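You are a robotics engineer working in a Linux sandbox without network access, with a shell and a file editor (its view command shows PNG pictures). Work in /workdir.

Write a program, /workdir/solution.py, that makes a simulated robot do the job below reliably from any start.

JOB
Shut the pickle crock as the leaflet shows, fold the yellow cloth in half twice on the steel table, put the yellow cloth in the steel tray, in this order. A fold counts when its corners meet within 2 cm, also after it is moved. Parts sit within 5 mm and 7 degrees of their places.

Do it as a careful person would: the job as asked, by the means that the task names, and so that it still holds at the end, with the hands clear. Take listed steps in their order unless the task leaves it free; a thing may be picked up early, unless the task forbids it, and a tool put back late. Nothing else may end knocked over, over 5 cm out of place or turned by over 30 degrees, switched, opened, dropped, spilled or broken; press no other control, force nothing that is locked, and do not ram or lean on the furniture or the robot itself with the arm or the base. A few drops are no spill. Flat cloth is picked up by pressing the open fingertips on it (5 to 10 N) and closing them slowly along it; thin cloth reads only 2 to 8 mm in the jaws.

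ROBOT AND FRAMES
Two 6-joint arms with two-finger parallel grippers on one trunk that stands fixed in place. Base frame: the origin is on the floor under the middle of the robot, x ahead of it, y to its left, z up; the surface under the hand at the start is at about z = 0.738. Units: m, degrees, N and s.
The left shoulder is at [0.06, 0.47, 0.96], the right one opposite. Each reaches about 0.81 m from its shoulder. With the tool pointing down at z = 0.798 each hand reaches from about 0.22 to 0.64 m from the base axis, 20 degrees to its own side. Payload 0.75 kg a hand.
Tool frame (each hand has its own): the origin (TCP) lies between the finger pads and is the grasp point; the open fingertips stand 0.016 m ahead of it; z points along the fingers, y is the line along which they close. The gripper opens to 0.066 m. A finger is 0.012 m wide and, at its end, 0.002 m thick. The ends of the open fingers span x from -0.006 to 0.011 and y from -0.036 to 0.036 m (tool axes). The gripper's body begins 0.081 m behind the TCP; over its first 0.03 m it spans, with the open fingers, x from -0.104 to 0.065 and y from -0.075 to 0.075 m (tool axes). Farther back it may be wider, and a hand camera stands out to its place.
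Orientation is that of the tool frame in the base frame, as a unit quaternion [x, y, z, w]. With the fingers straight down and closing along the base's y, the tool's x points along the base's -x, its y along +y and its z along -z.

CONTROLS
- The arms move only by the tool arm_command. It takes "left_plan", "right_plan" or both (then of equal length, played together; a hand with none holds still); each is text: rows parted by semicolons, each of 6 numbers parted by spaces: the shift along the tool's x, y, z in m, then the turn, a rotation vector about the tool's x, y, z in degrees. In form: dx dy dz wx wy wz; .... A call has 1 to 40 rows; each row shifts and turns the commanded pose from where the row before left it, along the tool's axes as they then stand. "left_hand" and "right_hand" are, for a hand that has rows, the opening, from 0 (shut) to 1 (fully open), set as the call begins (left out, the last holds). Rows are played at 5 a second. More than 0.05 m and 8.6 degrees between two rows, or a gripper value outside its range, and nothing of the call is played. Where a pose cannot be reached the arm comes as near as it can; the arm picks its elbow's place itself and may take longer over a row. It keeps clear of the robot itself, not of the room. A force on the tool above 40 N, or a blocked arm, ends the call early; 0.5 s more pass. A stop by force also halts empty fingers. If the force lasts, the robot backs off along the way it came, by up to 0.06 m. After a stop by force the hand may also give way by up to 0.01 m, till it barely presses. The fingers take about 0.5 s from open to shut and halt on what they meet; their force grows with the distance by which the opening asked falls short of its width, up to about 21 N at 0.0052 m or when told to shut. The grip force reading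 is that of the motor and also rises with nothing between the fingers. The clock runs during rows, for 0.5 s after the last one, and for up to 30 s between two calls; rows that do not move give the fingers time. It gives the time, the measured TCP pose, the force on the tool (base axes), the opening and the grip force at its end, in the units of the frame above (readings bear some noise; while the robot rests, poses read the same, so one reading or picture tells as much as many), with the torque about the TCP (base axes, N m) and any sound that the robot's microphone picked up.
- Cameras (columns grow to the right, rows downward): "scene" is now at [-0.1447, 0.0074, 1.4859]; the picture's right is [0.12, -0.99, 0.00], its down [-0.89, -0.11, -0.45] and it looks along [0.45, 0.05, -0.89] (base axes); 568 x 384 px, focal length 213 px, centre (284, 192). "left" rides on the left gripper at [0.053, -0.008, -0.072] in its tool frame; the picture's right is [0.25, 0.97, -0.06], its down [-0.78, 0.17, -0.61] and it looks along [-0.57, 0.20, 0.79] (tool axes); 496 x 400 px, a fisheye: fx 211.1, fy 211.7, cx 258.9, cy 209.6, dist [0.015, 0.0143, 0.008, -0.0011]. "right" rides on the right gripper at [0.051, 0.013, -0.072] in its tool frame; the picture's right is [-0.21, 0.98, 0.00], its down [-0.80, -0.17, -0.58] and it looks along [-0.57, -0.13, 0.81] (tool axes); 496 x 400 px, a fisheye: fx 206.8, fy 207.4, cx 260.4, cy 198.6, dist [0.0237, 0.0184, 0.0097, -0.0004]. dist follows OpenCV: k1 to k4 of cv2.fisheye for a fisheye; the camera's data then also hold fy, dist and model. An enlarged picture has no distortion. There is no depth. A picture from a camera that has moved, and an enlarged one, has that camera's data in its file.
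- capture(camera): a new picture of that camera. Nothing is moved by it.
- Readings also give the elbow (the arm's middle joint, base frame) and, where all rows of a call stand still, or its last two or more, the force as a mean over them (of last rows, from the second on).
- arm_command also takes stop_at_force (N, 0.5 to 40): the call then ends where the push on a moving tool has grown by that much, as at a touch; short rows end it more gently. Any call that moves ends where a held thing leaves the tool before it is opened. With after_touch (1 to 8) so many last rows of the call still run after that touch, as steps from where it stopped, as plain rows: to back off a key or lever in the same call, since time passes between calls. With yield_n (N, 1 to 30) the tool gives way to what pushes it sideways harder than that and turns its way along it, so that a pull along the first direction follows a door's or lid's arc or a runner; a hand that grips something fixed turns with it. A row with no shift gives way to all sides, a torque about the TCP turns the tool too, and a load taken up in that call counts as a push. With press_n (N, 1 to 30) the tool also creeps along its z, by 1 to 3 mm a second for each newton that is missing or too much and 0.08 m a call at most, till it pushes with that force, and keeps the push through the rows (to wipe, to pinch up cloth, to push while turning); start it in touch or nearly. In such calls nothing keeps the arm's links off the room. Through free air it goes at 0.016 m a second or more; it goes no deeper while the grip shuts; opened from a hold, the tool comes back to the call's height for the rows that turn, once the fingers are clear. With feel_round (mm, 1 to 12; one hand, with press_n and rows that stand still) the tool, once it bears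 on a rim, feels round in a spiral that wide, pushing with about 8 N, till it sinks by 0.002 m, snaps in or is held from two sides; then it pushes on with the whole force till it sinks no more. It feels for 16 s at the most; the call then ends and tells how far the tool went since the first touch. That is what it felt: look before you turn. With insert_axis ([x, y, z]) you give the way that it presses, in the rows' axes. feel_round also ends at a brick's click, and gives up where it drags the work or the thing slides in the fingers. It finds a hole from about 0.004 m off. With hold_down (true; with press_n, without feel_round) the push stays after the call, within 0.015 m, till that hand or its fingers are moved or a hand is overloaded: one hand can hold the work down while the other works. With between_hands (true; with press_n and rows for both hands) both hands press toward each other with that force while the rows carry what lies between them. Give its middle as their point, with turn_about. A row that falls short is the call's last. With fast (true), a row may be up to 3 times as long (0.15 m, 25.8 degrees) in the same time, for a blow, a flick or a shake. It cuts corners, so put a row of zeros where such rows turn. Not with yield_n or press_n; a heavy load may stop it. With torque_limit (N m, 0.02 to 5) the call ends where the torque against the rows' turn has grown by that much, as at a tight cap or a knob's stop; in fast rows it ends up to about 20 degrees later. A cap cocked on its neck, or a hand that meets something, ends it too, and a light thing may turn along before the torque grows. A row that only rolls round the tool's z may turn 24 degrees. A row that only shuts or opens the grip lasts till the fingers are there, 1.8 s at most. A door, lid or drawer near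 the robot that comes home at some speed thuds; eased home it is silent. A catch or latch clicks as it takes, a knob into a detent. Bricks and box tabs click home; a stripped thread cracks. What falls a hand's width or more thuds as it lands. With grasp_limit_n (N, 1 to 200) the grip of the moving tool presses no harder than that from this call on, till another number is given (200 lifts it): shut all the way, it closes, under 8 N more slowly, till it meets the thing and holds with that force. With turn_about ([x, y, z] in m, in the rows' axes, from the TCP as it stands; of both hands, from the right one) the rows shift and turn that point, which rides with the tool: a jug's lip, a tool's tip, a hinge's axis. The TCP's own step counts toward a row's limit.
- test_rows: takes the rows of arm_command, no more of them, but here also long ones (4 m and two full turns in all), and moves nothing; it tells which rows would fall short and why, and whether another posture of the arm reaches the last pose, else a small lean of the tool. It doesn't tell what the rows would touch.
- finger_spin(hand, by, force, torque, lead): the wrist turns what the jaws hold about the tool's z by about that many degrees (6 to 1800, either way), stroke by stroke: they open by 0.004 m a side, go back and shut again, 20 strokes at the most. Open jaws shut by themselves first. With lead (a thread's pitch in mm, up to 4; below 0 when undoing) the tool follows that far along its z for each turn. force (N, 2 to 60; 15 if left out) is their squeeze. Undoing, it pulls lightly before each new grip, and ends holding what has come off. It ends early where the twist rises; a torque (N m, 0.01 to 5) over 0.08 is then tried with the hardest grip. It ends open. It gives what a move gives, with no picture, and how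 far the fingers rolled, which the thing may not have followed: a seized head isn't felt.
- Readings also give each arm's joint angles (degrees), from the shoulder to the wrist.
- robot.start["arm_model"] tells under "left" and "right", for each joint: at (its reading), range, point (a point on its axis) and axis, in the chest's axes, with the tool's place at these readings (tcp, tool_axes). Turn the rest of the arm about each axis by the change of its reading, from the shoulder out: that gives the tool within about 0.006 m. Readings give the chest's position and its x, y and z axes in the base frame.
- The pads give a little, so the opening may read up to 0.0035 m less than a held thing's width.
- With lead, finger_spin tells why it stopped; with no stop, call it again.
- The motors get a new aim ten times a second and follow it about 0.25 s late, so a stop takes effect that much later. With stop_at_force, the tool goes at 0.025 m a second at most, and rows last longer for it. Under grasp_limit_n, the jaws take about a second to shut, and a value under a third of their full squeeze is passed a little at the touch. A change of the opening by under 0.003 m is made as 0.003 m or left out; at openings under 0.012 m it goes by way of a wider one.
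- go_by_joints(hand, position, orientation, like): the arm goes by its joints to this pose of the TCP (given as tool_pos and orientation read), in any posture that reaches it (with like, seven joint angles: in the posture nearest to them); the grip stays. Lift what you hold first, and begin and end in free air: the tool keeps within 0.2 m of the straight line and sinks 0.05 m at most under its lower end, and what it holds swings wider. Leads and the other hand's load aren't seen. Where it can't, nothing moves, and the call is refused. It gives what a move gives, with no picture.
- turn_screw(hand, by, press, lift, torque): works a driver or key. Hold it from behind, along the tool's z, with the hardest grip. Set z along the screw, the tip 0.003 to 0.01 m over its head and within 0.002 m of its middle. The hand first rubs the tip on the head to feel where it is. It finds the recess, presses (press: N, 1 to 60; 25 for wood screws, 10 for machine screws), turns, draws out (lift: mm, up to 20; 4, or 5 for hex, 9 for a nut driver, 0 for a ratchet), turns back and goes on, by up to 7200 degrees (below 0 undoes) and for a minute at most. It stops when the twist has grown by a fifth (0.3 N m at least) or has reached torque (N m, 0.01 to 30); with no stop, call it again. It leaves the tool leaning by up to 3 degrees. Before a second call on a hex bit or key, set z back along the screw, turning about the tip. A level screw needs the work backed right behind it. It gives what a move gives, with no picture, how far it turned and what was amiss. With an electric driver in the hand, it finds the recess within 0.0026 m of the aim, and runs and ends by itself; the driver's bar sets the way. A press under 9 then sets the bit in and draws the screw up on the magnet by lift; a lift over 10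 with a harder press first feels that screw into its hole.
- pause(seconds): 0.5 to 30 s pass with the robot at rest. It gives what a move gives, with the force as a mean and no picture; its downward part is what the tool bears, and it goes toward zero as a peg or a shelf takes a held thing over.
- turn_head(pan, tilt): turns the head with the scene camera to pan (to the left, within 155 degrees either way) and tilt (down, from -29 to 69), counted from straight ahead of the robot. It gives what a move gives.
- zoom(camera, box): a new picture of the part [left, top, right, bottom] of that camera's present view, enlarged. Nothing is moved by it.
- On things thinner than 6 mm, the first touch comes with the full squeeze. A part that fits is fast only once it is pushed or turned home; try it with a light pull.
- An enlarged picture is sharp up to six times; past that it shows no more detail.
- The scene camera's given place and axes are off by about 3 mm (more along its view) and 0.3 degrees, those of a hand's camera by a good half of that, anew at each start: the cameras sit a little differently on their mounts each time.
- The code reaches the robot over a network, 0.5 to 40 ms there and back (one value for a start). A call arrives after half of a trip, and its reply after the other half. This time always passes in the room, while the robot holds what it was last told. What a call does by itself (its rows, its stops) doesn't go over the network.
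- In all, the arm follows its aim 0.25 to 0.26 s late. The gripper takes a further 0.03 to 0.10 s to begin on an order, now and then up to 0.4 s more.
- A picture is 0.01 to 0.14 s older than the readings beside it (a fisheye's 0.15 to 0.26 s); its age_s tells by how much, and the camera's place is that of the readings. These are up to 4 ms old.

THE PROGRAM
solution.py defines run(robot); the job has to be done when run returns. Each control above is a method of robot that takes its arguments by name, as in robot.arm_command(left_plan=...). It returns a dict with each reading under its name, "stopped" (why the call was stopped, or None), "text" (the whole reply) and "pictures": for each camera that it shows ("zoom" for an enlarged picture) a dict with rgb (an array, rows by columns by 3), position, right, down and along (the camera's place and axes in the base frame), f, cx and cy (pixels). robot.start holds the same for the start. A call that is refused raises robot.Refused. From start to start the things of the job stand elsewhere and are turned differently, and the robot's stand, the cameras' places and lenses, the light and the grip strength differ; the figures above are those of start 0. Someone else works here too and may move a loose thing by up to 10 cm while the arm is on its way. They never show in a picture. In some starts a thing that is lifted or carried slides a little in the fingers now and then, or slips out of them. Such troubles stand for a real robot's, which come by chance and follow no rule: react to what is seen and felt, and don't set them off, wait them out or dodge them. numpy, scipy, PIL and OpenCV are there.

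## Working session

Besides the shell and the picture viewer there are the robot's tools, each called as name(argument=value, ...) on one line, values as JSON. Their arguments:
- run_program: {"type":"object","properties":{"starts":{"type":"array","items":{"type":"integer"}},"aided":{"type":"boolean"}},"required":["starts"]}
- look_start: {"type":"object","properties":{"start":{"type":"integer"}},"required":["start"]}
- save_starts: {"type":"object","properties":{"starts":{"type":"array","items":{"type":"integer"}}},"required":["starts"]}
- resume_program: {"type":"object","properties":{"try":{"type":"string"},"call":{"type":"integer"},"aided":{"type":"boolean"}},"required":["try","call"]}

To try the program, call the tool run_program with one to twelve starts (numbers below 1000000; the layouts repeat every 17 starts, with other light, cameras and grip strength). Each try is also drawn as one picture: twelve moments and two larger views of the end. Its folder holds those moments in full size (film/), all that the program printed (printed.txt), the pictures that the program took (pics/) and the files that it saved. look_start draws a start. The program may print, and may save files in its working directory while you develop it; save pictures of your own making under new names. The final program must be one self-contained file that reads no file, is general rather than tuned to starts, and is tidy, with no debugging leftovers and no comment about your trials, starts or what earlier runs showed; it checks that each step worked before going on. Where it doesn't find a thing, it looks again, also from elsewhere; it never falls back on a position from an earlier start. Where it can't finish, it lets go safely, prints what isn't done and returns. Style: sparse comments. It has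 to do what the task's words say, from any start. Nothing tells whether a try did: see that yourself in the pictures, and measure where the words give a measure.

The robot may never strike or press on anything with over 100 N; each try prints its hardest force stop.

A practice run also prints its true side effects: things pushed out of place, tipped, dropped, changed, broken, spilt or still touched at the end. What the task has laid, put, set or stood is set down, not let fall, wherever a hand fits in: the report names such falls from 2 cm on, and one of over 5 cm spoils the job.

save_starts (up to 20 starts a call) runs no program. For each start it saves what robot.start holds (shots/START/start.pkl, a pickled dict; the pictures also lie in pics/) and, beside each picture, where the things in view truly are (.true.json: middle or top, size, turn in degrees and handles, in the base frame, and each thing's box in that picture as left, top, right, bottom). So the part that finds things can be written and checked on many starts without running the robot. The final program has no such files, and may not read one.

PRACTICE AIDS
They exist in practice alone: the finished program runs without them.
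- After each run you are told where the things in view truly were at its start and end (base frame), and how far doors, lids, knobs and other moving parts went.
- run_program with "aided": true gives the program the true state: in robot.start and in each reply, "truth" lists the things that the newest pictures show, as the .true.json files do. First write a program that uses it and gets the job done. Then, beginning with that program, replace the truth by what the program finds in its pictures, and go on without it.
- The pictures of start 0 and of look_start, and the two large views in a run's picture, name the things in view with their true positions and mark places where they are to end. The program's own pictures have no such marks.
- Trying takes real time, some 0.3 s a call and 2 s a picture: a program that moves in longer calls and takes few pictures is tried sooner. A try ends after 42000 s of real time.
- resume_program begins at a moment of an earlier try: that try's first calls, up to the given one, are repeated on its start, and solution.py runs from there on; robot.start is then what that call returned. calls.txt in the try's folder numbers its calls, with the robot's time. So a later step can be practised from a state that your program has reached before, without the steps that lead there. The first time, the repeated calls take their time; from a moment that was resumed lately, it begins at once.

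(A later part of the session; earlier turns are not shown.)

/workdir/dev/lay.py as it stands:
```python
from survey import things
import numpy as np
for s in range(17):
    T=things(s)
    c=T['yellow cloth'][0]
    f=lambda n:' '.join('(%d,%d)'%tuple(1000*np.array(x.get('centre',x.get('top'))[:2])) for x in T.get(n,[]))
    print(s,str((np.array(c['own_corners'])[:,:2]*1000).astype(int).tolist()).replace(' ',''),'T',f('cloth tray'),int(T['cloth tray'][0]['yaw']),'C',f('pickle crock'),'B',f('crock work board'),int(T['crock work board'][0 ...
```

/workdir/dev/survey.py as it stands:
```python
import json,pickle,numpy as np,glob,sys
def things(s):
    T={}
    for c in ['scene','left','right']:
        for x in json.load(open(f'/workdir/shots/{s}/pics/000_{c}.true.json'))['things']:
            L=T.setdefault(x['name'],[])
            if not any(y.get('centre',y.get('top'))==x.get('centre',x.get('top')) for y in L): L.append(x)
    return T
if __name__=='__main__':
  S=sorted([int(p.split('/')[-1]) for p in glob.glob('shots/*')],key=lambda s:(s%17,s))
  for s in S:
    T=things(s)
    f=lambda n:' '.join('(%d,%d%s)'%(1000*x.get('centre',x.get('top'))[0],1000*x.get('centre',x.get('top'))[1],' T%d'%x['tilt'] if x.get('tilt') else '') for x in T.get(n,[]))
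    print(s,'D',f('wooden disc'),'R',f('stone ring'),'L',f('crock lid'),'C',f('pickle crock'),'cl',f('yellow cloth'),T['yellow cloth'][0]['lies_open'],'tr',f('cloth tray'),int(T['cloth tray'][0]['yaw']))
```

```bash
cd /workdir/dev; cat r4.py; cat m_motion.py; cat m_main.py; cat t35.py; cat mk; cat d3
```

```text
SCOOP=0.82;PINNED=[0];IN=.034
def scoop(tip,ahead,spin=0,opening=0):
    rot=Rot.from_euler('ZX',[heading(ahead),-SCOOP])*DOWN*Rot.from_euler('z',-spin)
    return tip-rot.apply([.0025,opening/2,TIP]),rot
def main(x):
    c=x.c;b=x.b;l,r=b.arms;E=x.B.eyes
    view=c.view();corner,ahead=c.find_end(view,-1);right=np.cross(ahead,UP);corner=at_height(corner,x.z);A=np.array([ahead,-right,UP]).T
    def note(tag,pic=1):
        C=x.corners();print(tag,I((tips_of(l)-corner)@A),I((tips_of(r)-corner)@A),*I((C[[0,2,1]]-corner)@A),I([l.width*10,r.width*10]))
        if pic: E.zoom(l.pos,.07,l);E.zoom(l.pos+.04*right,.13)
    at=corner+.044*ahead
    b.move({l:[scoop(at-.12*right+.15*UP,ahead)]},opening=.036)
    c.press({r:by_tips(corner+IN*right+.028*ahead,Rot.from_rotvec(.035*right)*attitude(heading(ahead)-np.pi/2,-.58))},FULL_OPENING,10,{r:[(corner+IN*right,-ahead),(corner+.02*ahead,-right)]})
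    w=np.linspace(.066,.034,7);b.stroke([r],w,np.outer(JOINT_PLAY+(.066-w)/2,ahead))
    at=corner+((tips_of(r)-corner)@ahead-.011)*ahead
    b.move({l:[scoop(at-.05*right+.04*UP,ahead,0,.036),scoop(at-.045*right+.008*UP,ahead,0,.036)]})
    for d in(-.025,-.012,0,.012,.024):
        p,R=scoop(at+d*right+.004*UP,ahead,0,.036);b.move({l:[(p,R)]},.04,2);print(I((l.pos-p)@A),end='');l.lead=l.lead+.8*(p-l.pos)
    note('in')
    for w in(.024,.012,0): b.move({l:[scoop(at+.024*right+(.012-w/3.6)*UP,ahead,0,w)]},opening=w,still=True)
    b.grip([l],0,2);note('shut')
    b.send({r:[(r.reading[0]+up*UP,r.aim[1]) for up in(0,.006,.012,.02,.03,.04,.04)]},still=True,right_hand=.049/.066)
    b.move({r:[abreast([r],corner+.018*right+.019*ahead+.06*UP,ahead)[r]]})
    b.move({l:[scoop(corner+.026*ahead+.024*right+.012*UP,ahead)]});note('left')
    c.pinch(abreast([r],corner+.018*right+.019*ahead,ahead,.035),.049,12,{r:[(corner+.118*right,-ahead)]},ahead)
    def carry(tip,ahead,*st,**o):
        right=np.cross(ahead,UP);P={l:[],r:[]}
        for on,up,phi,*roll in st:
            t=at_height(tip+on*ahead,x.z+up);P[l].append(scoop(t+.02*right,ahead,min(phi,2.5)))
            P[r].append(abreast([r],t+.018*right+.014*(np.cos(phi)*ahead-np.sin(phi)*UP),ahead,sum(roll))[r])
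        b.move(P,.08,2,**o)
    carry(corner,ahead,(.055,.08,.8));note('lift')
    far=np.array([max(x.B.near_edge+.01,.32)+PACKET[0],corner[1]-.02,x.z])
    carry(far,direction(0),(-.26,.13,.9),(-.255,.2,1.3));note('drawn')
    corner,ahead=c.find_end(E.zoom(far,.25),1);corner=at_height(corner,x.z)
    ahead=direction(.6*heading(ahead));right=np.cross(ahead,UP);A=np.array([ahead,-right,UP]).T;tip=corner-.025*ahead
    carry(tip,ahead,(-.15,.165,1.8),(-.08,.11,2.2),(-.022,.055,2.6),(0,.03,2.8));note('over')
    for w in(.016,.028,.04): carry(tip,ahead,(w/2,.024,2.8,.25),opening=w)
    note('open')
    carry(tip,ahead,(.04,.024,2.8,.3),(.04,.07,2.8,.3));note('swept',0)
    x.B.park();E.zoom(corner-.08*ahead+.07*right,.18)
"""Shuts the pickle crock, folds the yellow cloth twice and lays it in the steel tray."""
from dataclasses import dataclass
from functools import cached_property
from itertools import product

import cv2
import numpy as np
from scipy import ndimage as ndi
from scipy.optimize import least_squares
from scipy.spatial.transform import Rotation as Rot

UP = np.array([0.0, 0.0, 1.0])
DOWN = Rot.from_quat([0, 1, 0, 0])
HANDS = ("left", "right")

# Arm and gripper (m)
UPPER_ARM, FOREARM, HAND_LENGTH = 0.30588, 0.3, 0.19975
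TIP = 0.016
FULL_OPENING = 0.066
JOINT_STIFFNESS, JOINT_PLAY = 320, 0.005
HAND_BOXES = (((-0.024, 0.024), 0.045, (-0.081, -0.035)), ((-0.036, 0.036), 0.075, (-0.105, -0.081)),
              ((-0.036, 0.036), 0.036, (-0.235, -0.105)), ((0.045, 0.068), 0.022, (-0.095, -0.06)),
              ((-0.117, -0.07), 0.024, (-0.135, -0.085)))
HAND_POINTS = np.array([point for x, y, z in HAND_BOXES
                        for point in product(np.linspace(*x, 4), np.linspace(-y, y, 9), np.linspace(*z, 4))]
                       + list(product((-0.006, 0.011), (-0.036, 0.036), (-0.01, TIP))))


class Setback(Exception):
    """A step did not work out."""


def persist(step, tries):
    for _ in range(tries - 1):
        try:
            return step()
        except Setback as setback:
            dbg('SETBACK', setback)
            print(f"Trying again: {setback}")
    return step()


# ---------------------------------------------------------------- geometry

def length(v):
    return np.linalg.norm(v, axis=-1)


def unit(v):
    return v / np.maximum(length(v), 1e-12)[..., None]


def level(v):
    return v * np.array([1.0, 1.0, 0.0])


def at_height(p, z):
    return np.array([p[0], p[1], z])


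def heading(v):
    return np.arctan2(v[1], v[0])


def direction(angle):
    return np.array([np.cos(angle), np.sin(angle), 0.0])


def wrap(angle, period=2 * np.pi):
    return (angle + period / 2) % period - period / 2


def attitude(yaw, lean=0.0):
    """Fingers down, closing across the heading `yaw`, their tips swung along it by `lean`."""
    return Rot.from_euler("ZY", [yaw, -lean]) * DOWN


def swing(start, end):
    """The least turn that takes one unit vector to another."""
    return Rot.from_rotvec(unit(np.cross(start, end)) * np.arccos(np.clip(start @ end, -1, 1)))


def grid(centre, yaw, half_x, half_y, cell):
    a, b = np.meshgrid(np.arange(-half_x, half_x, cell), np.arange(-half_y, half_y, cell), indexing="ij")
    return centre + a[..., None] * direction(yaw) + b[..., None] * direction(yaw + np.pi / 2)


def box_corners(centre, yaw, size):
    return np.array([centre + direction(yaw) * size[0] * a / 2 + direction(yaw + np.pi / 2) * size[1] * b / 2
                     for a, b in ((-1, -1), (1, -1), (1, 1), (-1, 1))])


def outside(points, centre, yaw, size):
    """How far these points lie outside a rectangle."""
    return (abs((points - centre) @ Rot.from_euler("z", yaw).as_matrix()) - np.divide(size, 2))[..., :2].max(-1)


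# ---------------------------------------------------------------- motion

class Arm:
    """One arm. `pos` and `rot` are its calibrated pose; `reading` and `aim` are in the motors' terms."""

    def __init__(self, name, start):
        self.name = name
        self.side = 1 if name == "left" else -1
        self.shoulder = np.add(start["chest position"], start["arm_model"][name]["point"][1])
        self.errors = self.calibration = np.zeros(17)
        self.lead = np.zeros(3)
        self.read(start)
        self.aim = self.reading

    def read(self, reply):
        self.reading = np.array(reply[self.name + "_tool_pos"], float), Rot.from_quat(reply[self.name + "_orientation"])
        self.pos, self.rot = self.corrected(*self.reading)
        self.force = np.array(reply.get(self.name + "_mean force", reply[self.name + "_wrist_force"]))
        self.push, self.torque = self.force[2], np.array(reply[self.name + "_ft_torque"])
        self.width = reply[self.name + "_gripper_width"]

    def links(self, pos, rot):
        wrist = pos - HAND_LENGTH * rot.apply(UP)
        out = wrist - self.shoulder
        span = min(length(out), UPPER_ARM + FOREARM - 1e-6)
        slope = np.arccos(unit(out)[2]) - np.arccos((UPPER_ARM ** 2 + span ** 2 - FOREARM ** 2) / (2 * UPPER_ARM * span))
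        return self.shoulder + UPPER_ARM * (np.sin(slope) * unit(level(out)) + np.cos(slope) * UP), wrist

    def error_basis(self, pos, rot):
        """How joint offsets, sag, and shifts of tool and base move the tool: one twist a column."""
        elbow, wrist = self.links(pos, rot)
        axes = rot.as_matrix().T
        across, fore = unit(np.cross(UP, wrist - self.shoulder)), unit(wrist - elbow)
        hinges = [(UP, self.shoulder), (across, self.shoulder), (across, elbow), (fore, wrist),
                  (unit(np.cross(fore, axes[2])), wrist), *((axis, pos) for axis in axes)]
        turns = [np.r_[np.cross(axis, pos - point), axis] for axis, point in hinges]
        ahead = np.cross(across, UP)
        sags = [turns[1] * (unit(elbow - self.shoulder) @ ahead - 0.5), turns[2] * (fore @ ahead - 1),
                turns[4] * (axes[2] @ ahead)]
        return np.transpose(turns + sags + [np.r_[axis, 0, 0, 0] for axis in (*axes, *np.eye(3))])

    def likely_errors(self):
        """Maps unit normals to the arm's own errors, which mostly cancel at the fingertips."""
        spread = np.r_[0.025, 0.015, 0.02, 0.04, 0.035, 0.003, 0.003, 0.05, [0.005] * 3, [0.0015] * 3]
        shift = self.error_basis(np.array([0.42, 0.22 * self.side, 0.88]), attitude(-0.3 * self.side))[:3, :14] / 0.002
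        return np.linalg.cholesky(np.linalg.inv(np.diag(spread ** -2) + shift.T @ shift))

    def trim(self, shift=(0, 0, 0)):
        """Adds a shift that holds for the work at hand to the calibration."""
        self.errors = self.calibration + np.r_[np.zeros(14), shift]
        self.pos, self.rot = self.corrected(*self.reading)

    def corrected(self, pos, rot):
        twist = self.error_basis(pos, rot) @ self.errors
        return pos + twist[:3], Rot.from_rotvec(twist[3:]) * rot

    def uncorrected(self, pos, rot):
        raw = pos, rot
        for _ in range(3):
            twist = self.error_basis(*raw) @ self.errors
            raw = pos - twist[:3], Rot.from_rotvec(-twist[3:]) * rot
        return raw

    def reaches(self, pos, rot, spare=0.012):
        pos, rot = self.uncorrected(pos, rot)
        pos = pos + spare * unit(level(pos - self.shoulder))
        elbow, wrist = self.links(pos, rot)
        return (length(wrist - self.shoulder) < UPPER_ARM + FOREARM and elbow[2] > self.shoulder[2] + 0.05
                and length(level(wrist - self.shoulder)) > 0.22 and -0.53 < unit(wrist - elbow) @ rot.apply(UP) < 0.95)

    def within_reach(self, pos, rot):
        nearer = (pos - back * direction(self.bearing(pos)) for back in np.arange(0, 0.3, 0.004))
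        return next((p for p in nearer if self.reaches(p, rot)), pos)

    def bearing(self, pos):
        return heading(pos - self.shoulder)


class Body:
    """Moves the arms through poses given in the base frame."""

    RUN_UP = ((-0.008, 0.025), (-0.008, 0.025), (-0.003, 0.025), (0.0015, 0.02), (0.0015, 0.012), (0, 0.005), (0, 0))

    def __init__(self, robot):
        self.robot = robot
        self.arms = self.left, self.right = [Arm(name, robot.start) for name in HANDS]

    def send(self, rows, still=False, **options):
        """Plays up to 40 commanded poses an arm."""
        for arm, poses in rows.items():
            steps = []
            for pos, rot in poses:
                back = arm.aim[1].inv()
                steps.append([*back.apply(pos - arm.aim[0]), *(back * rot).as_rotvec(degrees=True)])
                arm.aim = pos, rot
            options[arm.name + "_plan"] = ";".join(" ".join(f"{v:.6f}" for v in step) for step in steps)
        reply = self.robot.arm_command(**options)
        for arm in self.arms:
            arm.read(reply)
        short = [arm for arm in rows if f"{arm.name} hand out of reach" in reply["text"]]
        failed = reply["stopped"] or short and not still
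        for arm in rows if failed else short:
            arm.aim, arm.lead = arm.reading, np.zeros(3)
        if failed and not still:
            raise Setback(reply["stopped"] or "a pose is out of reach")

    def play(self, paths, speed=0.18, rest=0, opening=None, **options):
        """Takes each arm's aim through its list of poses; the lists are equally long and run in step."""
        step = speed / 5
        turn = min(0.14, 5 * step)
        rows = {arm: [arm.aim] for arm in paths}
        for goals in zip(*paths.values()):
            legs = []
            for arm, (pos, rot) in zip(paths, goals):
                here, held = rows[arm][-1]
                legs.append((arm, here, held, pos - here, (held.inv() * rot).as_rotvec()))
            count = int(np.ceil(max(max(length(d) / step, length(w) / turn, 1) for *_, d, w in legs)))
            for arm, here, held, d, w in legs:
                rows[arm] += [(here + d * k, held * Rot.from_rotvec(w * k)) for k in np.arange(1, count + 1) / count]
        rows = {arm: poses[1:] + poses[-1:] * rest for arm, poses in rows.items()}
        if opening is not None:
            options.update({arm.name + "_hand": opening / FULL_OPENING for arm in paths})
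        for first in range(0, max(map(len, rows.values())), 40):
            self.send({arm: poses[first:first + 40] for arm, poses in rows.items()}, **options)

    def move(self, paths, speed=0.18, rest=0, **options):
        self.play({arm: [(pos + arm.lead, rot) for pos, rot in (arm.uncorrected(*pose) for pose in poses)]
                   for arm, poses in paths.items()}, speed, rest, **options)

    def drag(self, paths):
        """Moves on with the present lead over the true pose, and so with the present push."""
        self.play({arm: [(pos + arm.aim[0] - arm.reading[0], arm.aim[1] * arm.reading[1].inv() * rot)
                         for pos, rot in (arm.uncorrected(*pose) for pose in poses)] for arm, poses in paths.items()}, 0.05, 2)

    def shift(self, offsets, speed=0.05, rest=0):
        self.play({arm: [(arm.aim[0] + offset, arm.aim[1])] for arm, offset in offsets.items()}, speed, rest)

    def grip(self, arms, opening, rows=3):
        self.play({arm: [arm.aim] for arm in arms}, rest=rows - 1, opening=opening, still=True)

    def stroke(self, arms, openings, shifts, rest=0):
        """Works the jaws step by step under the present push, while the hands shift along."""
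        aims = {arm: arm.aim for arm in arms}
        for opening, shift in zip(openings, shifts):
            self.play({arm: [(pos + shift, rot)] for arm, (pos, rot) in aims.items()}, rest=rest, opening=opening, still=True)

    def settle(self, goals, within=0.0015, tries=5):
        """Comes down onto the goals by the same short run-up until the joints' friction is made up for."""
        for _ in range(tries):
            aside = {arm: direction(arm.bearing(pos) + np.pi / 2) for arm, (pos, _) in goals.items()}
            self.move({arm: [(pos + y * aside[arm] + z * UP, rot) for y, z in self.RUN_UP]
                       for arm, (pos, rot) in goals.items()}, speed=0.12, rest=2)
            misses = {arm: pos - arm.pos for arm, (pos, _) in goals.items()}
            goals = {arm: goal for arm, goal in goals.items() if length(misses[arm] * [1, 1, 0.2]) > within}
            if not goals:
                return
            for arm in goals:
                arm.lead = np.clip(arm.lead + 0.8 * misses[arm], -0.015, 0.015)


# ---------------------------------------------------------------- the job

def run(robot):
    troubles = Setback, robot.Refused
    undone = ["shut the pickle crock", "fold the yellow cloth", "put the yellow cloth in the steel tray"]
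    bench = Bench(robot)
    tidying = [bench.park]
    try:
        bench.survey()
        crock, cloth = Crock(bench), Cloth(bench)
        for step, tries, let_go in ((crock.shut, 1, crock.empty_hand), (cloth.fold, 6, cloth.set_down),
                                    (cloth.put_in_tray, 4, cloth.set_down)):
            tidying = [let_go, bench.park]
            persist(step, tries)
            undone.pop(0)
    except troubles as trouble:
        print(f"Stopped: {trouble}. Not done: {', '.join(undone)}.")
        for step in tidying:
            try:
                step()
            except troubles as trouble:
                print(f"The hands may not be clear: {trouble}.")
PINNED=[0]
def main(x):
    c=x.c;PINNED[0]=1
    if x.sid%17==16: Crock(x.B).shut();dbg('CROCK')
    persist(c.fold,4);spy_miss('FOLD2')
    t=x.r.T['cloth tray']['top'];c.put_in_tray();T=x.r.T
    spy_miss('TRAY',I(np.subtract(T['yellow cloth']['centre'],T['cloth tray']['top']))[:2],I(length(np.subtract(t,T['cloth tray']['top']))))
cd /workdir/dev; cat m_motion.py m_vision.py m_scene.py m_shapes.py m_crock.py m_cloth.py rec.py ids.py states.py x.py $@ > ../solution.py; python -m py_compile ../solution.py
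 python lint.py
#!/usr/bin/env python
import sys,re
from lg import rundir
for s in sys.argv[2:]:
    out=[];seen=0
    for l in open(rundir(sys.argv[1]+'_start'+s)+'/dbg.txt'):
        n,tag,*r=re.sub(r'\[ +','[',l).replace(' ]',']').split();r=' '.join(r)
        if tag=='CROCK': out=[];continue
        if 'true' in r or tag in('find','measure','held','lower','slid','calib','look','press','hang','end','grasp','ironed','lag') or 'held thing' in r: continue
        if tag=='state':
            if r[-1]=='1' and int(r.split()[0][1:])>500: out.append('strip '+r[r.index(']')+2:-2])
            continue
        if tag=='out' and int(r.split()[0])>200: continue
        if tag=='trim': seen=1
        if tag=='pinch' and not seen: continue
        if tag=='swept': r=' '.join(re.findall(r'\[.*?\]',r)[2:])
        if tag=='over': k=re.findall(r'\[.*?\]|\S+',r);r=' '.join([k[2]]+k[6:])
        if tag=='lifted': r=' '.join(re.findall(r'\[.*?\]',r)[:2])
        out.append(('\n  '+n+' ' if tag in('over','FOLD2','TRAY','SETBACK','STOP') else '')+{'corners':'c'}.get(tag,tag)+' '+r)
    print('==',s,*out)
```

```bash
cd /workdir; cat dev/x.py; cat dev/rec.py
```

```text
first, release so the hem springs open (t29)

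import traceback
class X:
    def __init__(s,robot):
        _G['x']=s;s.r=_Rec(robot)
        if robot.start['clock']>5:
            import pickle,base64;q=s.r.start
            s.sid,(V,cal),aims,q['arm_model'],T=pickle.loads(base64.b64decode(_STATES))[q['clock']]
            s.r.T={t['name']:t for t in T}
            q['pictures']={c:s.r.capture(camera=c)['pictures'][c] for c in ('scene',)+HANDS};s.B=Bench(s.r);vars(s.B).update(V)
            for a,c,(p,R) in zip(s.B.body.arms,cal,aims): a.calibration=c;a.trim();a.aim=p,Rot.from_quat(R)
        else: s.sid=_sid(robot);s.B=Bench(s.r);s.B.survey()
        s.var=s.sid//17;s.b=s.B.body;s.z=s.B.table;s.c=Cloth(s.B)
        s.off=s.B.board-s.r.T['crock work board']['centre']-[0,0,.004]
    def corners(s): return np.array(s.r.T['yellow cloth']['own_corners'])+s.off
    def look(s):
        s.B.eyes.zoom(np.array(s.r.T['yellow cloth']['centre'])+[0,0,.02],.3);return s.corners()
    def miss(s,tag,pairs,*a):
        C=s.corners();dbg(tag,*[((C[i]-C[j])[:2]*1000).round().astype(int) for i,j in pairs],(C[:,2]*1000-s.z*1000).astype(int),s.r.T['yellow cloth']['lies_open'],'max',I(length(level(C-C[:,None])).max()),I(length(C-C[:,None]).max()),*a)
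def spy_miss(tag,*a): _G['x'].miss(tag,[(3,0),(2,0),(1,0)],*a)
def spy(tag,*a):
    x=_G['x'];W=np.array([q.width*1000 for q in x.b.arms]);C=x.look()
    if tag=='corners': dbg(tag,*[I(c-C[np.argmin(length(C-c)+3*(C[:,2]-x.z))])[:2] for c in a[0]])
    else: dbg(tag,I(C[0]-[0,0,x.z]),*I(C[[3,2,1]]-level(C[0])-[0,0,x.z]),*a)
def run(robot):
    try: main(X(robot))
    except Exception as e: dbg(" < ".join(f"{f.name}:{f.lineno}" for f in traceback.extract_tb(e.__traceback__)[::-1]),repr(e)[:150])
def I(v): return (np.array(v)*1000).round().astype(int)

def _true(name,near):
    x=_G['x'];c=[t for t in x.r.last.get('truth') or [] if t['name']==name] or [x.r.T[name]]
    return min(c,key=lambda t:length(t['centre']+x.off-near))
def spy_thing(tag,th,share,*a):
    t=_true(th.shape.name,th.foot);dbg(tag,th.shape.name[-4:],I(th.at(th.shape.height/2)-t['centre']-_G['x'].off),'tilt',np.degrees(th.axis[:2]),t['tilt'],round(share,2),*a)
def spy_grasp(th,e): dbg('grasp',I(e))
def spy_over(h,e):
    x=_G['x'];a=x.b.left;x.B.eyes.capture('left');t=_true(h.shape.name,a.pos);c=_true('pickle crock',a.pos)
    dbg('over',I(e),'true',I(np.subtract(t['centre'],c['centre'])-[0,0,.0495+h.shape.height/2]),t['tilt'])

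def spy2(tag,*a):
    x=_G['x'];C=x.look();l,r=x.b.arms;u=unit(level(l.rot.apply([0,1,0])));u*=np.sign(u[0]);A=np.array([u,np.cross(UP,u),UP]).T;T=tips_of(l)
    if tag in('lifted','drawn'): dbg(tag,'sp',I(length(T-tips_of(r))),*I((C[[2,1]]-T)@A),np.array([l.width,r.width])*1000)
    else: o=at_height(C[0],x.z);dbg(tag,round(np.degrees(heading(u))),'T',I((T-o)@A),*I((C[[3,2,1]]-o)@A),*a)
    return length(C[2]-C[1])<.022 and C[2,2]-x.z>.02

np.set_printoptions(precision=1,suppress=True,linewidth=220)
class _Rec:
    def __init__(s, robot):
        s._r = robot; s.start = robot.start; s.Refused = robot.Refused; s.n = 0; s.T = {}; _G['r'] = s
        s.f = open('log.pkl', 'wb'); s._dump('start', {}, robot.start)
    def _dump(s, name, kw, r):
        import pickle
        q = dict(r); q['pictures'] = {c: {k: v for k, v in p.items() if k != 'rgb'} for c, p in r.get('pictures', {}).items()}
        pickle.dump((s.n, name, kw, q), s.f); s.f.flush(); s.last = r
        for t in r.get('truth') or []: s.T[t['name']] = t
    def __getattr__(s, name):
        def call(**kw):
            r = getattr(s._r, name)(**kw)
            s.n += 1; s._dump(name, kw, r)
            if r.get('stopped') or 'out of reach' in r.get('text', ''): dbg('STOP', r.get('stopped') or [l for l in r['text'].split('\n') if 'reach' in l])
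            return r
        return call
_G = {}
_DBG = open('dbg.txt', 'w')
def dbg(*a):
    print(_G['r'].n, *a, file=_DBG, flush=True)
```

```bash
cd /workdir/dev; cp m_cloth.py old/m_cloth_071.py; cat m_scene.py; grep -n "def \|^class \|^[A-Z_, ]* = " m_shapes.py m_crock.py | cut -c1-170; python lay.py | cut -c1-200
```

```text
# ---------------------------------------------------------------- the table

BOARD = (0.33, 0.21, 0.008)
TRAY = (0.275, 0.21, 0.022)
WORK_AREA = np.array([0.5, 0.0, 0.74])
HEAD_POSES = ((0, 52), (10, 47), (-10, 58))
CALIBRATION_POSES = (((0.35, 0.19, 1.02), -0.6, 0.0), ((0.34, 0.14, 0.93), -0.7, 0.0), ((0.47, 0.17, 0.92), -1.0, 0.4),
                     ((0.53, 0.21, 0.94), -1.6, 0.0), ((0.34, 0.33, 0.95), -0.5, 0.0))


class Bench:
    """The robot at the table. Places are in the frame of the scene camera, to which both hands are calibrated."""

    def __init__(self, robot):
        self.body = Body(robot)
        self.eyes = Eyes(robot, self.body)

    def park(self, arms=None):
        """Takes the hands up and out of the scene camera's view."""
        for arm in self.body.arms:
            arm.trim()
        self.body.move({arm: [(at_height(arm.pos - 0.03 * unit(level(arm.pos - arm.shoulder)), max(arm.pos[2], 0.92)), arm.rot),
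                              (np.array([0.32, 0.58 * arm.side, 1.03]), DOWN)] for arm in arms or self.body.arms},
                       speed=0.22, rest=1)

    def survey(self):
        for pan, tilt in HEAD_POSES:
            try:
                self.park()
                self.eyes.turn_head(pan, tilt)
                wide = self.eyes.zoom(WORK_AREA, 0.68)
                self.learn_colours(wide)
                self.find_board(wide)
                self.calibrate([(*polygon_edge(box_corners(self.board, self.board_yaw, BOARD)), "light"),
                                self.cloth_edge(self.eyes.zoom(self.cloth_rim(wide).mean(0), 0.3))])
                return
            except Setback as setback:
                trouble = setback
        raise trouble

    def learn_colours(self, wide):
        pixels = wide.pixel(grid(WORK_AREA, 0, 0.25, 0.5, 0.01))
        self.bare_warm, self.bare_yellow = (np.percentile(sample(image, pixels), 33) for image in (wide.warm, wide.yellow))

    def coloured(self, view):
        return ndi.maximum_filter((view.warm > self.bare_warm + 0.3).astype(np.float32), 5)

    def find_board(self, wide):
        """The work board's size in the picture gives the table's height."""
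        centre, yaw = find_rectangle(wide, WORK_AREA + BOARD[2] * UP, (0.45, 0.7), BOARD, True, self.coloured(wide))
        x, share = fit_edges([self.eyes.zoom(centre - [0.015, 0, 0], 0.29)],
                             lambda x, view: [(*polygon_edge(box_corners(x[:3], x[3], BOARD)), "light")],
                             [*centre, yaw], [0.02, 0.02, 0.01, 0.1])
        self.board, self.board_yaw, self.table = x[:3], x[3], x[2] - BOARD[2]
        self.near_edge = max(x[0] + (x[1] - y) * np.tan(x[3]) for y in (-0.06, 0.1)) - BOARD[0] / 2 - 0.037
        if share < 0.4 or abs(self.table - WORK_AREA[2]) > 0.025:
            raise Setback("the work board is not in sight")

    def off_board(self, points):
        return outside(points, self.board, self.board_yaw, BOARD)

    def fit_tray(self, centre, yaw):
        """The tray's place and yaw, and the share of its rim that shows there."""
        rim = self.table + TRAY[2]
        x, share = fit_edges([self.eyes.zoom(at_height(centre, rim), 0.23)],
                             lambda x, view: [(*polygon_edge(box_corners(at_height(x, rim), x[2], TRAY)), "line")],
                             [*centre[:2], yaw], [0.03, 0.03, 0.1], (6, 4, 4))
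        return at_height(x, self.table), x[2], share

    def find_tray(self):
        wide = self.eyes.zoom(WORK_AREA, 0.68)
        side = np.array([0.5, -np.sign(self.board[1]) * 0.3, self.table + TRAY[2]])
        centre, yaw, share = self.fit_tray(*find_rectangle(wide, side, (0.4, 0.4), TRAY, False, self.coloured(wide)))
        if share < 0.3:
            raise Setback("the steel tray is not in sight")
        return centre, yaw, share

    def cloth_mask(self, view):
        alike = (view.yellow > self.bare_yellow + 0.27) & (view.ruddy < 0.47) & (view.dark < 0.5)
        labels, count = ndi.label(ndi.binary_opening(alike, iterations=2))
        if not count:
            raise Setback("no yellow cloth is in sight")
        core = labels == 1 + np.bincount(labels.ravel(), (0.47 - view.ruddy).ravel())[1:].argmax()
        return ndi.binary_fill_holes(ndi.binary_dilation(core, iterations=3, mask=alike))

    def cloth_rim(self, view, height=0.002):
        contours = cv2.findContours(self.cloth_mask(view).astype(np.uint8), cv2.RETR_EXTERNAL, cv2.CHAIN_APPROX_NONE)[0]
        return view.point(max(contours, key=len)[:, 0], self.table + height)

    def cloth_edge(self, view):
        points = ndi.gaussian_filter1d(self.cloth_rim(view), 1.5, axis=0, mode="wrap")
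        tangents = unit(np.roll(points, -3, 0) - np.roll(points, 3, 0))
        hit, _, good = find_edges(view, points, tangents, "yellow", 3)
        return view.point(hit, points[0, 2])[good][::10], tangents[good][::10], "yellow"

    def calibrate(self, edges):
        """Finds each arm's errors from how its camera sees edges that the scene camera has placed."""
        arms, views = self.body.arms, []
        for pos, yaw, lean in CALIBRATION_POSES:
            self.body.move({arm: [(np.multiply(pos, [1, arm.side, 1]), attitude(yaw * arm.side, lean))] for arm in arms},
                           speed=0.22, rest=2, opening=FULL_OPENING)
            for arm in arms:
                view = self.eyes.capture(arm.name)
                view.arm, view.tool, view.basis = arm, arm.reading[0], arm.error_basis(*arm.reading)
                views.append(view)

        # The unknowns: fourteen for each arm, three for the scene camera's shift.
        mixing = {arm: np.zeros((17, 31)) for arm in arms}
        for k, arm in enumerate(arms):
            mixing[arm][:14, 14 * k:14 * k + 14] = arm.likely_errors()
            mixing[arm][14:, 28:] = 0.007 * np.eye(3)

        def model(x, view):
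            view.correct(view.tool, view.basis @ mixing[view.arm] @ x)
            return edges

        def contrast(view, twist):
            view.correct(view.tool, twist)
            total = 0
            for points, tangents, kind in edges:
                at, normal = edge_normals(view, points, tangents)
                fall = sample(getattr(view, kind), at - 5 * normal) - sample(getattr(view, kind), at + 5 * normal)
                total += np.clip(fall, 0, 0.3)[(sample(view.dark, at + 5 * normal) < 0.5) & view.shows(at)].sum()
            return total

        x = np.zeros(31)
        twists = [np.r_[0, 0, 0, turn] for turn in product(np.radians(np.arange(-6, 6.1, 1.5)), repeat=3)]
        for first, second in zip(views[:2], views[2:4]):
            twist = max(twists, key=lambda t: contrast(first, t) + contrast(second, t))
            x[:28] += np.linalg.pinv(first.basis @ mixing[first.arm][:, :28]) @ twist
        for count, reaches in ((4, (12, 8, 5)), (len(views), (12, 8, 5, 3))):
            x, share = fit_edges(views[:count], model, np.zeros(31), np.ones(31), reaches, start=x)
        dbg('calib', round(share, 2), x[28:] * 7, round(length(x), 1))
        if share < 0.25:
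            raise Setback("the cameras do not agree on the table")
        for arm in arms:
            arm.calibration = mixing[arm] @ x
            arm.trim()
m_shapes.py:6:class Shape:
m_shapes.py:17:DISC = Shape("wooden disc", 0.0385, 0.041, 0.68, ((((0.0385, 0.0055), (0.0385, 0.001)), "warm", False),), 0.0146, 0.03)
m_shapes.py:18:RING = Shape("stone ring", 0.024, 0.017, 0.2,
m_shapes.py:20:LID = Shape("crock lid", 0.048, 0.041, 0.72, ((((0.048, 0.011), (0.048, 0.0065)), "warm", False),), 0.0246, 0.034)
m_shapes.py:21:CROCK = Shape("pickle crock", 0.055, 0.099, 0.35, ((((0.047, 0.097), (0.0516, 0.072), (0.054, 0.058)), "warm", False),
m_shapes.py:23:SHUT_CROCK = Shape("shut crock", 0.055, 0.133, 0.3,
m_shapes.py:28:class Thing:
m_shapes.py:33:    def at(self, height):
m_shapes.py:37:    def tilt(self):
m_shapes.py:41:def spot(view, shape, centre, span, bare):
m_shapes.py:50:    def band(low, high):
m_shapes.py:60:def fit_thing(view, guess, spread, reach):
m_shapes.py:62:    def placed(x):
m_shapes.py:65:    def model(x, _):
m_crock.py:5:PAD = np.array([0.002, 0.0, 0.008])
m_crock.py:6:UPRIGHT_REACH = 0.56
m_crock.py:7:MOST_LEAN_IN_CROCK = 0.3
m_crock.py:8:FINGER_DEPTH = 0.006
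m_crock.py:9:SEATS = ((DISC, -0.045), (RING, -0.039), (RING, -0.022), (LID, -0.007))
m_crock.py:12:class Crock:
m_crock.py:15:    def __init__(self, bench):
m_crock.py:23:    def lean_for(self, point):
m_crock.py:26:    def above(self, point, z):
m_crock.py:30:    def travel(self, pos, rot, **options):
m_crock.py:36:    def views(self):
m_crock.py:44:    def find(self, wanted):
m_crock.py:60:    def measure(self, shape, place):
m_crock.py:75:    def gaps(self, pos, rot, skip=None):
m_crock.py:86:    def plan_grasp(self, thing):
m_crock.py:98:    def pick(self, shape, place):
m_crock.py:121:    def hold(self, thing):
m_crock.py:125:    def check_grip(self, shape):
m_crock.py:129:    def measure_held(self):
m_crock.py:139:    def standing(self, foot, turn=0.0):
m_crock.py:146:    def lower(self, foot, least, most, turn=0.0):
m_crock.py:161:    def release(self, opening=FULL_OPENING):
m_crock.py:167:    def put_aside(self):
m_crock.py:182:    def make_way(self, thing):
m_crock.py:203:    def see_shut(self, place):
m_crock.py:214:    def push_home(self, place):
m_crock.py:224:    def sight_crock(self):
m_crock.py:235:    def insert(self):
m_crock.py:252:    def empty_hand(self):
m_crock.py:259:    def put_in(self, count):
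m_crock.py:272:    def shut(self):
0 [[290,163],[270,-233],[568,-244],[584,153]] T (464,-397) -103 C (525,335) B (423,291) -89 D (398,345) R (528,217) (599,233) L (320,242)
1 [[306,135],[509,-113],[602,-261],[603,138]] T (442,-417) -91 C (549,316) B (446,274) -90 D (422,330) R (445,195) (554,188) L (342,228)
2 [[287,134],[271,-264],[393,-135],[582,124]] T (421,-400) -85 C (533,304) B (429,266) -92 D (351,365) R (422,167) (685,168) L (323,223)
3 [[351,224],[387,-171],[683,-141],[644,254]] T (548,-275) -81 C (553,429) B (454,379) -85 D (399,475) R (506,306) (570,290) L (355,323)
4 [[394,175],[422,-221],[719,-196],[687,200]] T (581,-352) -100 C (576,382) B (478,330) -85 D (449,383) R (465,249) (652,248) L (379,274)
5 [[312,130],[324,-267],[622,-254],[606,143]] T (458,-400) -92 C (526,334) B (426,285) -86 D (353,369) R (469,216) (568,213) L (326,231)
6 [[380,129],[412,-267],[709,-239],[676,150]] T (577,-367) -89 C (566,339) B (468,287) -84 D (354,387) R (524,215) (597,224) L (369,231)
7 [[332,136],[366,-259],[663,-231],[626,165]] T (502,-391) -77 C (555,336) B (456,285) -85 D (340,374) R (484,213) (572,192) L (357,229)
8 [[352,189],[342,-207],[640,-211],[647,186]] T (502,-330) -88 C (586,376) B (483,334) -90 D (459,389) R (471,257) (642,259) L (379,287)
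9 [[296,83],[258,-312],[555,-337],[590,59]] T (423,-456) -94 C (552,239) B (446,207) -95 D (426,297) R (441,129) (627,124) L (338,170)
10 [[281,248],[319,-146],[615,-114],[574,281]] T (457,-294) -89 C (508,462) B (411,408) -83 D (352,491) R (457,341) (591,335) L (313,350)
11 [[315,163],[285,-232],[582,-251],[609,146]] T (466,-378) -105 C  B (477,297) -94 D (419,402) R (464,201) (698,210) L (370,258)
12 [[313,261],[285,-135],[582,-153],[607,244]] T (449,-284) -106 C (600,421) B (493,390) -96 D (475,447) R (501,300) (732,301) L (385,355)
13 [[250,122],[263,-275],[561,-261],[544,136]] T (453,-405) -96 C (495,321) B (394,275) -88 D (327,364) R (470,175) (600,150) L (292,224)
14 [[251,197],[220,-198],[517,-218],[545,178]] T (372,-345) -84 C (527,359) B (422,323) -93 D (376,424) R (636,227) (467,240) L (315,282)
15 [[240,195],[259,-201],[556,-184],[535,213]] T (423,-313) -85 C (506,396) B (404,350) -88 D (378,405) R (437,264) (518,269) L (302,300)
16 [[376,194],[355,-202],[653,-215],[670,183]] T (503,-324) -89 C (627,373) B (523,333) -91 D (464,429) R (560,260) (733,344) L (418,288)
```

```bash
cd /workdir/dev; cat ed.py; cat t36.py; sed -n 12,22p m_crock.py; sed -n 75,85p m_crock.py; sed -n 200,290p m_crock.py; cat ids.py | cut -c1-300
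```

```text
class Ed:
    def __init__(s,f): s.f=f;s.s=open(f).read()
    def rep(s,a,b):
        assert a in s.s,a
        s.s=s.s.replace(a,b);return s.save()
    def sub(s,a,b,new):
        i=s.s.index(a);j=s.s.index(b,i) if b else len(s.s);s.s=s.s[:i]+new+s.s[j:];return s.save()
    def save(s): open(s.f,'w').write(s.s);return s
def main(x):
    k=Crock(x.B);k.shut();dbg('CROCK',x.r.last['clock'] if 'clock' in x.r.last else 0)
    c=x.c
    persist(c.fold,4);x.miss('FOLD2',[(3,0),(2,0),(1,0)])
    t=x.r.T['cloth tray']['top'];c.put_in_tray();x.miss('TRAY',[(3,0),(2,0),(1,0)]);T=x.r.T
    dbg('TRAY at',I(np.subtract(T['yellow cloth']['centre'],T['cloth tray']['top'])),'moved',I(length(np.subtract(t,T['cloth tray']['top']))))
class Crock:
    """Puts the parts in as the leaflet shows. `held` is the part in the hand, in the tool's frame."""

    def __init__(self, bench):
        self.bench, self.body, self.eyes = bench, bench.body, bench.eyes
        self.arm = self.body.left if bench.board[1] > 0 else self.body.right
        self.clear_height = bench.board[2] + 0.18
        self.places = {shape: [] for shape in (CROCK, DISC, RING, LID)}
        self.held = self.home = None
        self.seated, self.misses = [], []

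    def gaps(self, pos, rot, skip=None):
        """The room between a hand at this pose and the table, the board and each thing but the one at `skip`."""
        if not (self.arm.reaches(pos, rot) and self.arm.reaches(pos + 0.05 * UP, rot)):
            return np.zeros(1)
        points, bench = pos + rot.apply(HAND_POINTS), self.bench
        gaps = [points[:, 2] - bench.table + 0.006, np.maximum(bench.off_board(points), points[:, 2] - bench.board[2] + 0.008)]
        gaps += [np.maximum(length(level(points - place)) - shape.radius, points[:, 2] - place[2] - shape.height)
                 for shape, places in self.places.items() for place in places
                 if skip is None or length(level(place - skip)) > 0.04]
        return np.min(gaps, axis=1)

            self.body.move({arm: [(rim + step, rot) for step in (0.045 * UP, way + 0.045 * UP, way + 0.012 * UP)]}, 0.03, rest=2)
        self.release(0.026)

    def see_shut(self, place):
        """Where the crock stands, provided that its mouth shows the lid's colour all over."""
        for view in self.views():
            for guess in (place, *spot(view, SHUT_CROCK, place, (0.06, 0.06), self.bench.bare_warm)):
                crock, share = fit_thing(view, Thing(SHUT_CROCK, guess, UP), (0.02, 0.0002, 0.001), 0.03)
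                mouth = view.pixel(grid(crock.at(CROCK.height), 0, 0.03, 0.03, 0.003))
                dbg('shut', I(crock.foot - place), share, np.mean(sample(view.warm, mouth) > self.bench.bare_warm + 0.3))
                if share > 0.6 and np.mean(sample(view.warm, mouth) > self.bench.bare_warm + 0.3) > 0.85:
                    return crock.foot
        raise Setback("the lid is not seen on the crock")

    def push_home(self, place):
        """Slides the crock back to where it stood with both fingertips, low on its side."""
        way = level(self.home - place)
        roll = np.copysign(0.25, heading(way) - self.arm.bearing(place))
        rot = Rot.from_rotvec(roll * unit(way)) * attitude(heading(way), 0.55)
        tips = place + 0.031 * UP - 0.052 * unit(way)
        self.travel(tips - 0.03 * unit(way), rot, opening=0.05)
        self.body.move({self.arm: [(tips + way, rot), (tips - 0.02 * unit(way), rot)]}, 0.03)
        return self.see_shut(self.home)

    def sight_crock(self):
        """Holds the part beside the crock's rim, where the hand camera sees both."""
        place = self.places[CROCK][0]
        out = place - self.arm.shoulder
        beside = self.arm.shoulder + Rot.from_euler("z", 0.11 * self.arm.side / length(level(out))).apply(out)
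        self.travel(*self.standing(beside + (CROCK.height + 0.03) * UP))
        self.measure_held()
        crock = self.measure(CROCK, place)
        self.places[CROCK] = [crock.foot]
        return crock

    def insert(self):
        """Lowers the held part into the crock; tells whether it got to the depth where it belongs."""
        shape, rim = self.held.shape, self.sight_crock().at(CROCK.height)
        seat = SEATS[len(self.seated)][1]
        if shape is RING:
            entry, most = level(self.seated[0]) / 2, FINGER_DEPTH + self.held.foot[2]
            least = min(-seat, most) - 0.005
        else:
            entry, most = 0.005 * UP, 0.015 - seat
            least = (0.0035 if shape is LID else 0.0) - seat
        if not self.lower(rim + entry, least, most):
            return False
        self.check_grip(shape)
        self.seated.append(self.arm.pos + self.arm.rot.apply(self.held.foot) - rim)
        self.release(0.053)
        return True

    def empty_hand(self):
        if self.held and self.arm.width > 0.004:
            self.find(CROCK)
            self.put_aside()
        elif self.arm.width < 0.05:
            self.release()

    def put_in(self, count):
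        """Puts in the next part, unless that many are in."""
        self.empty_hand()
        if len(self.seated) >= count:
            return
        shape = SEATS[count - 1][0]
        self.pick(shape, self.find(shape))
        if self.held.tilt > MOST_LEAN_IN_CROCK or not self.arm.reaches(*self.standing(self.places[CROCK][0] + 0.13 * UP)):
            self.find(CROCK)
            self.pick(shape, self.put_aside())
        if not any(self.insert() for _ in range(2)):
            raise Setback(f"the {shape.name} does not go in")

    def shut(self):
        for count in range(1, len(SEATS) + 1):
            persist(lambda: self.put_in(count), 7)
        place = self.see_shut(self.places[CROCK][0])
        for _ in range(3):
            if self.home is not None and length(level(place - self.home)) > 0.036:
                place = self.push_home(place)

_IDS={(212.6, 211.1): 0, (218.8, 213.1): 1, (237.4, 204.5): 2, (285.2, 228.5): 3, (249.6, 200.6): 4, (219.1, 212.1): 5, (224.1, 206.2): 6, (217.5, 202.3): 7, (244.3, 221.4): 8, (272.9, 214.4): 9, (219.2, 219.7): 10, (247.1, 206.8): 11, (278.4, 215.3): 12, (256.5, 208.7): 13, (217.7, 211.1): 14, (244
def _sid(robot):
    p=robot.start["pictures"]; return _IDS.get((p["scene"]["f"],p["left"]["f"]),0)
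```

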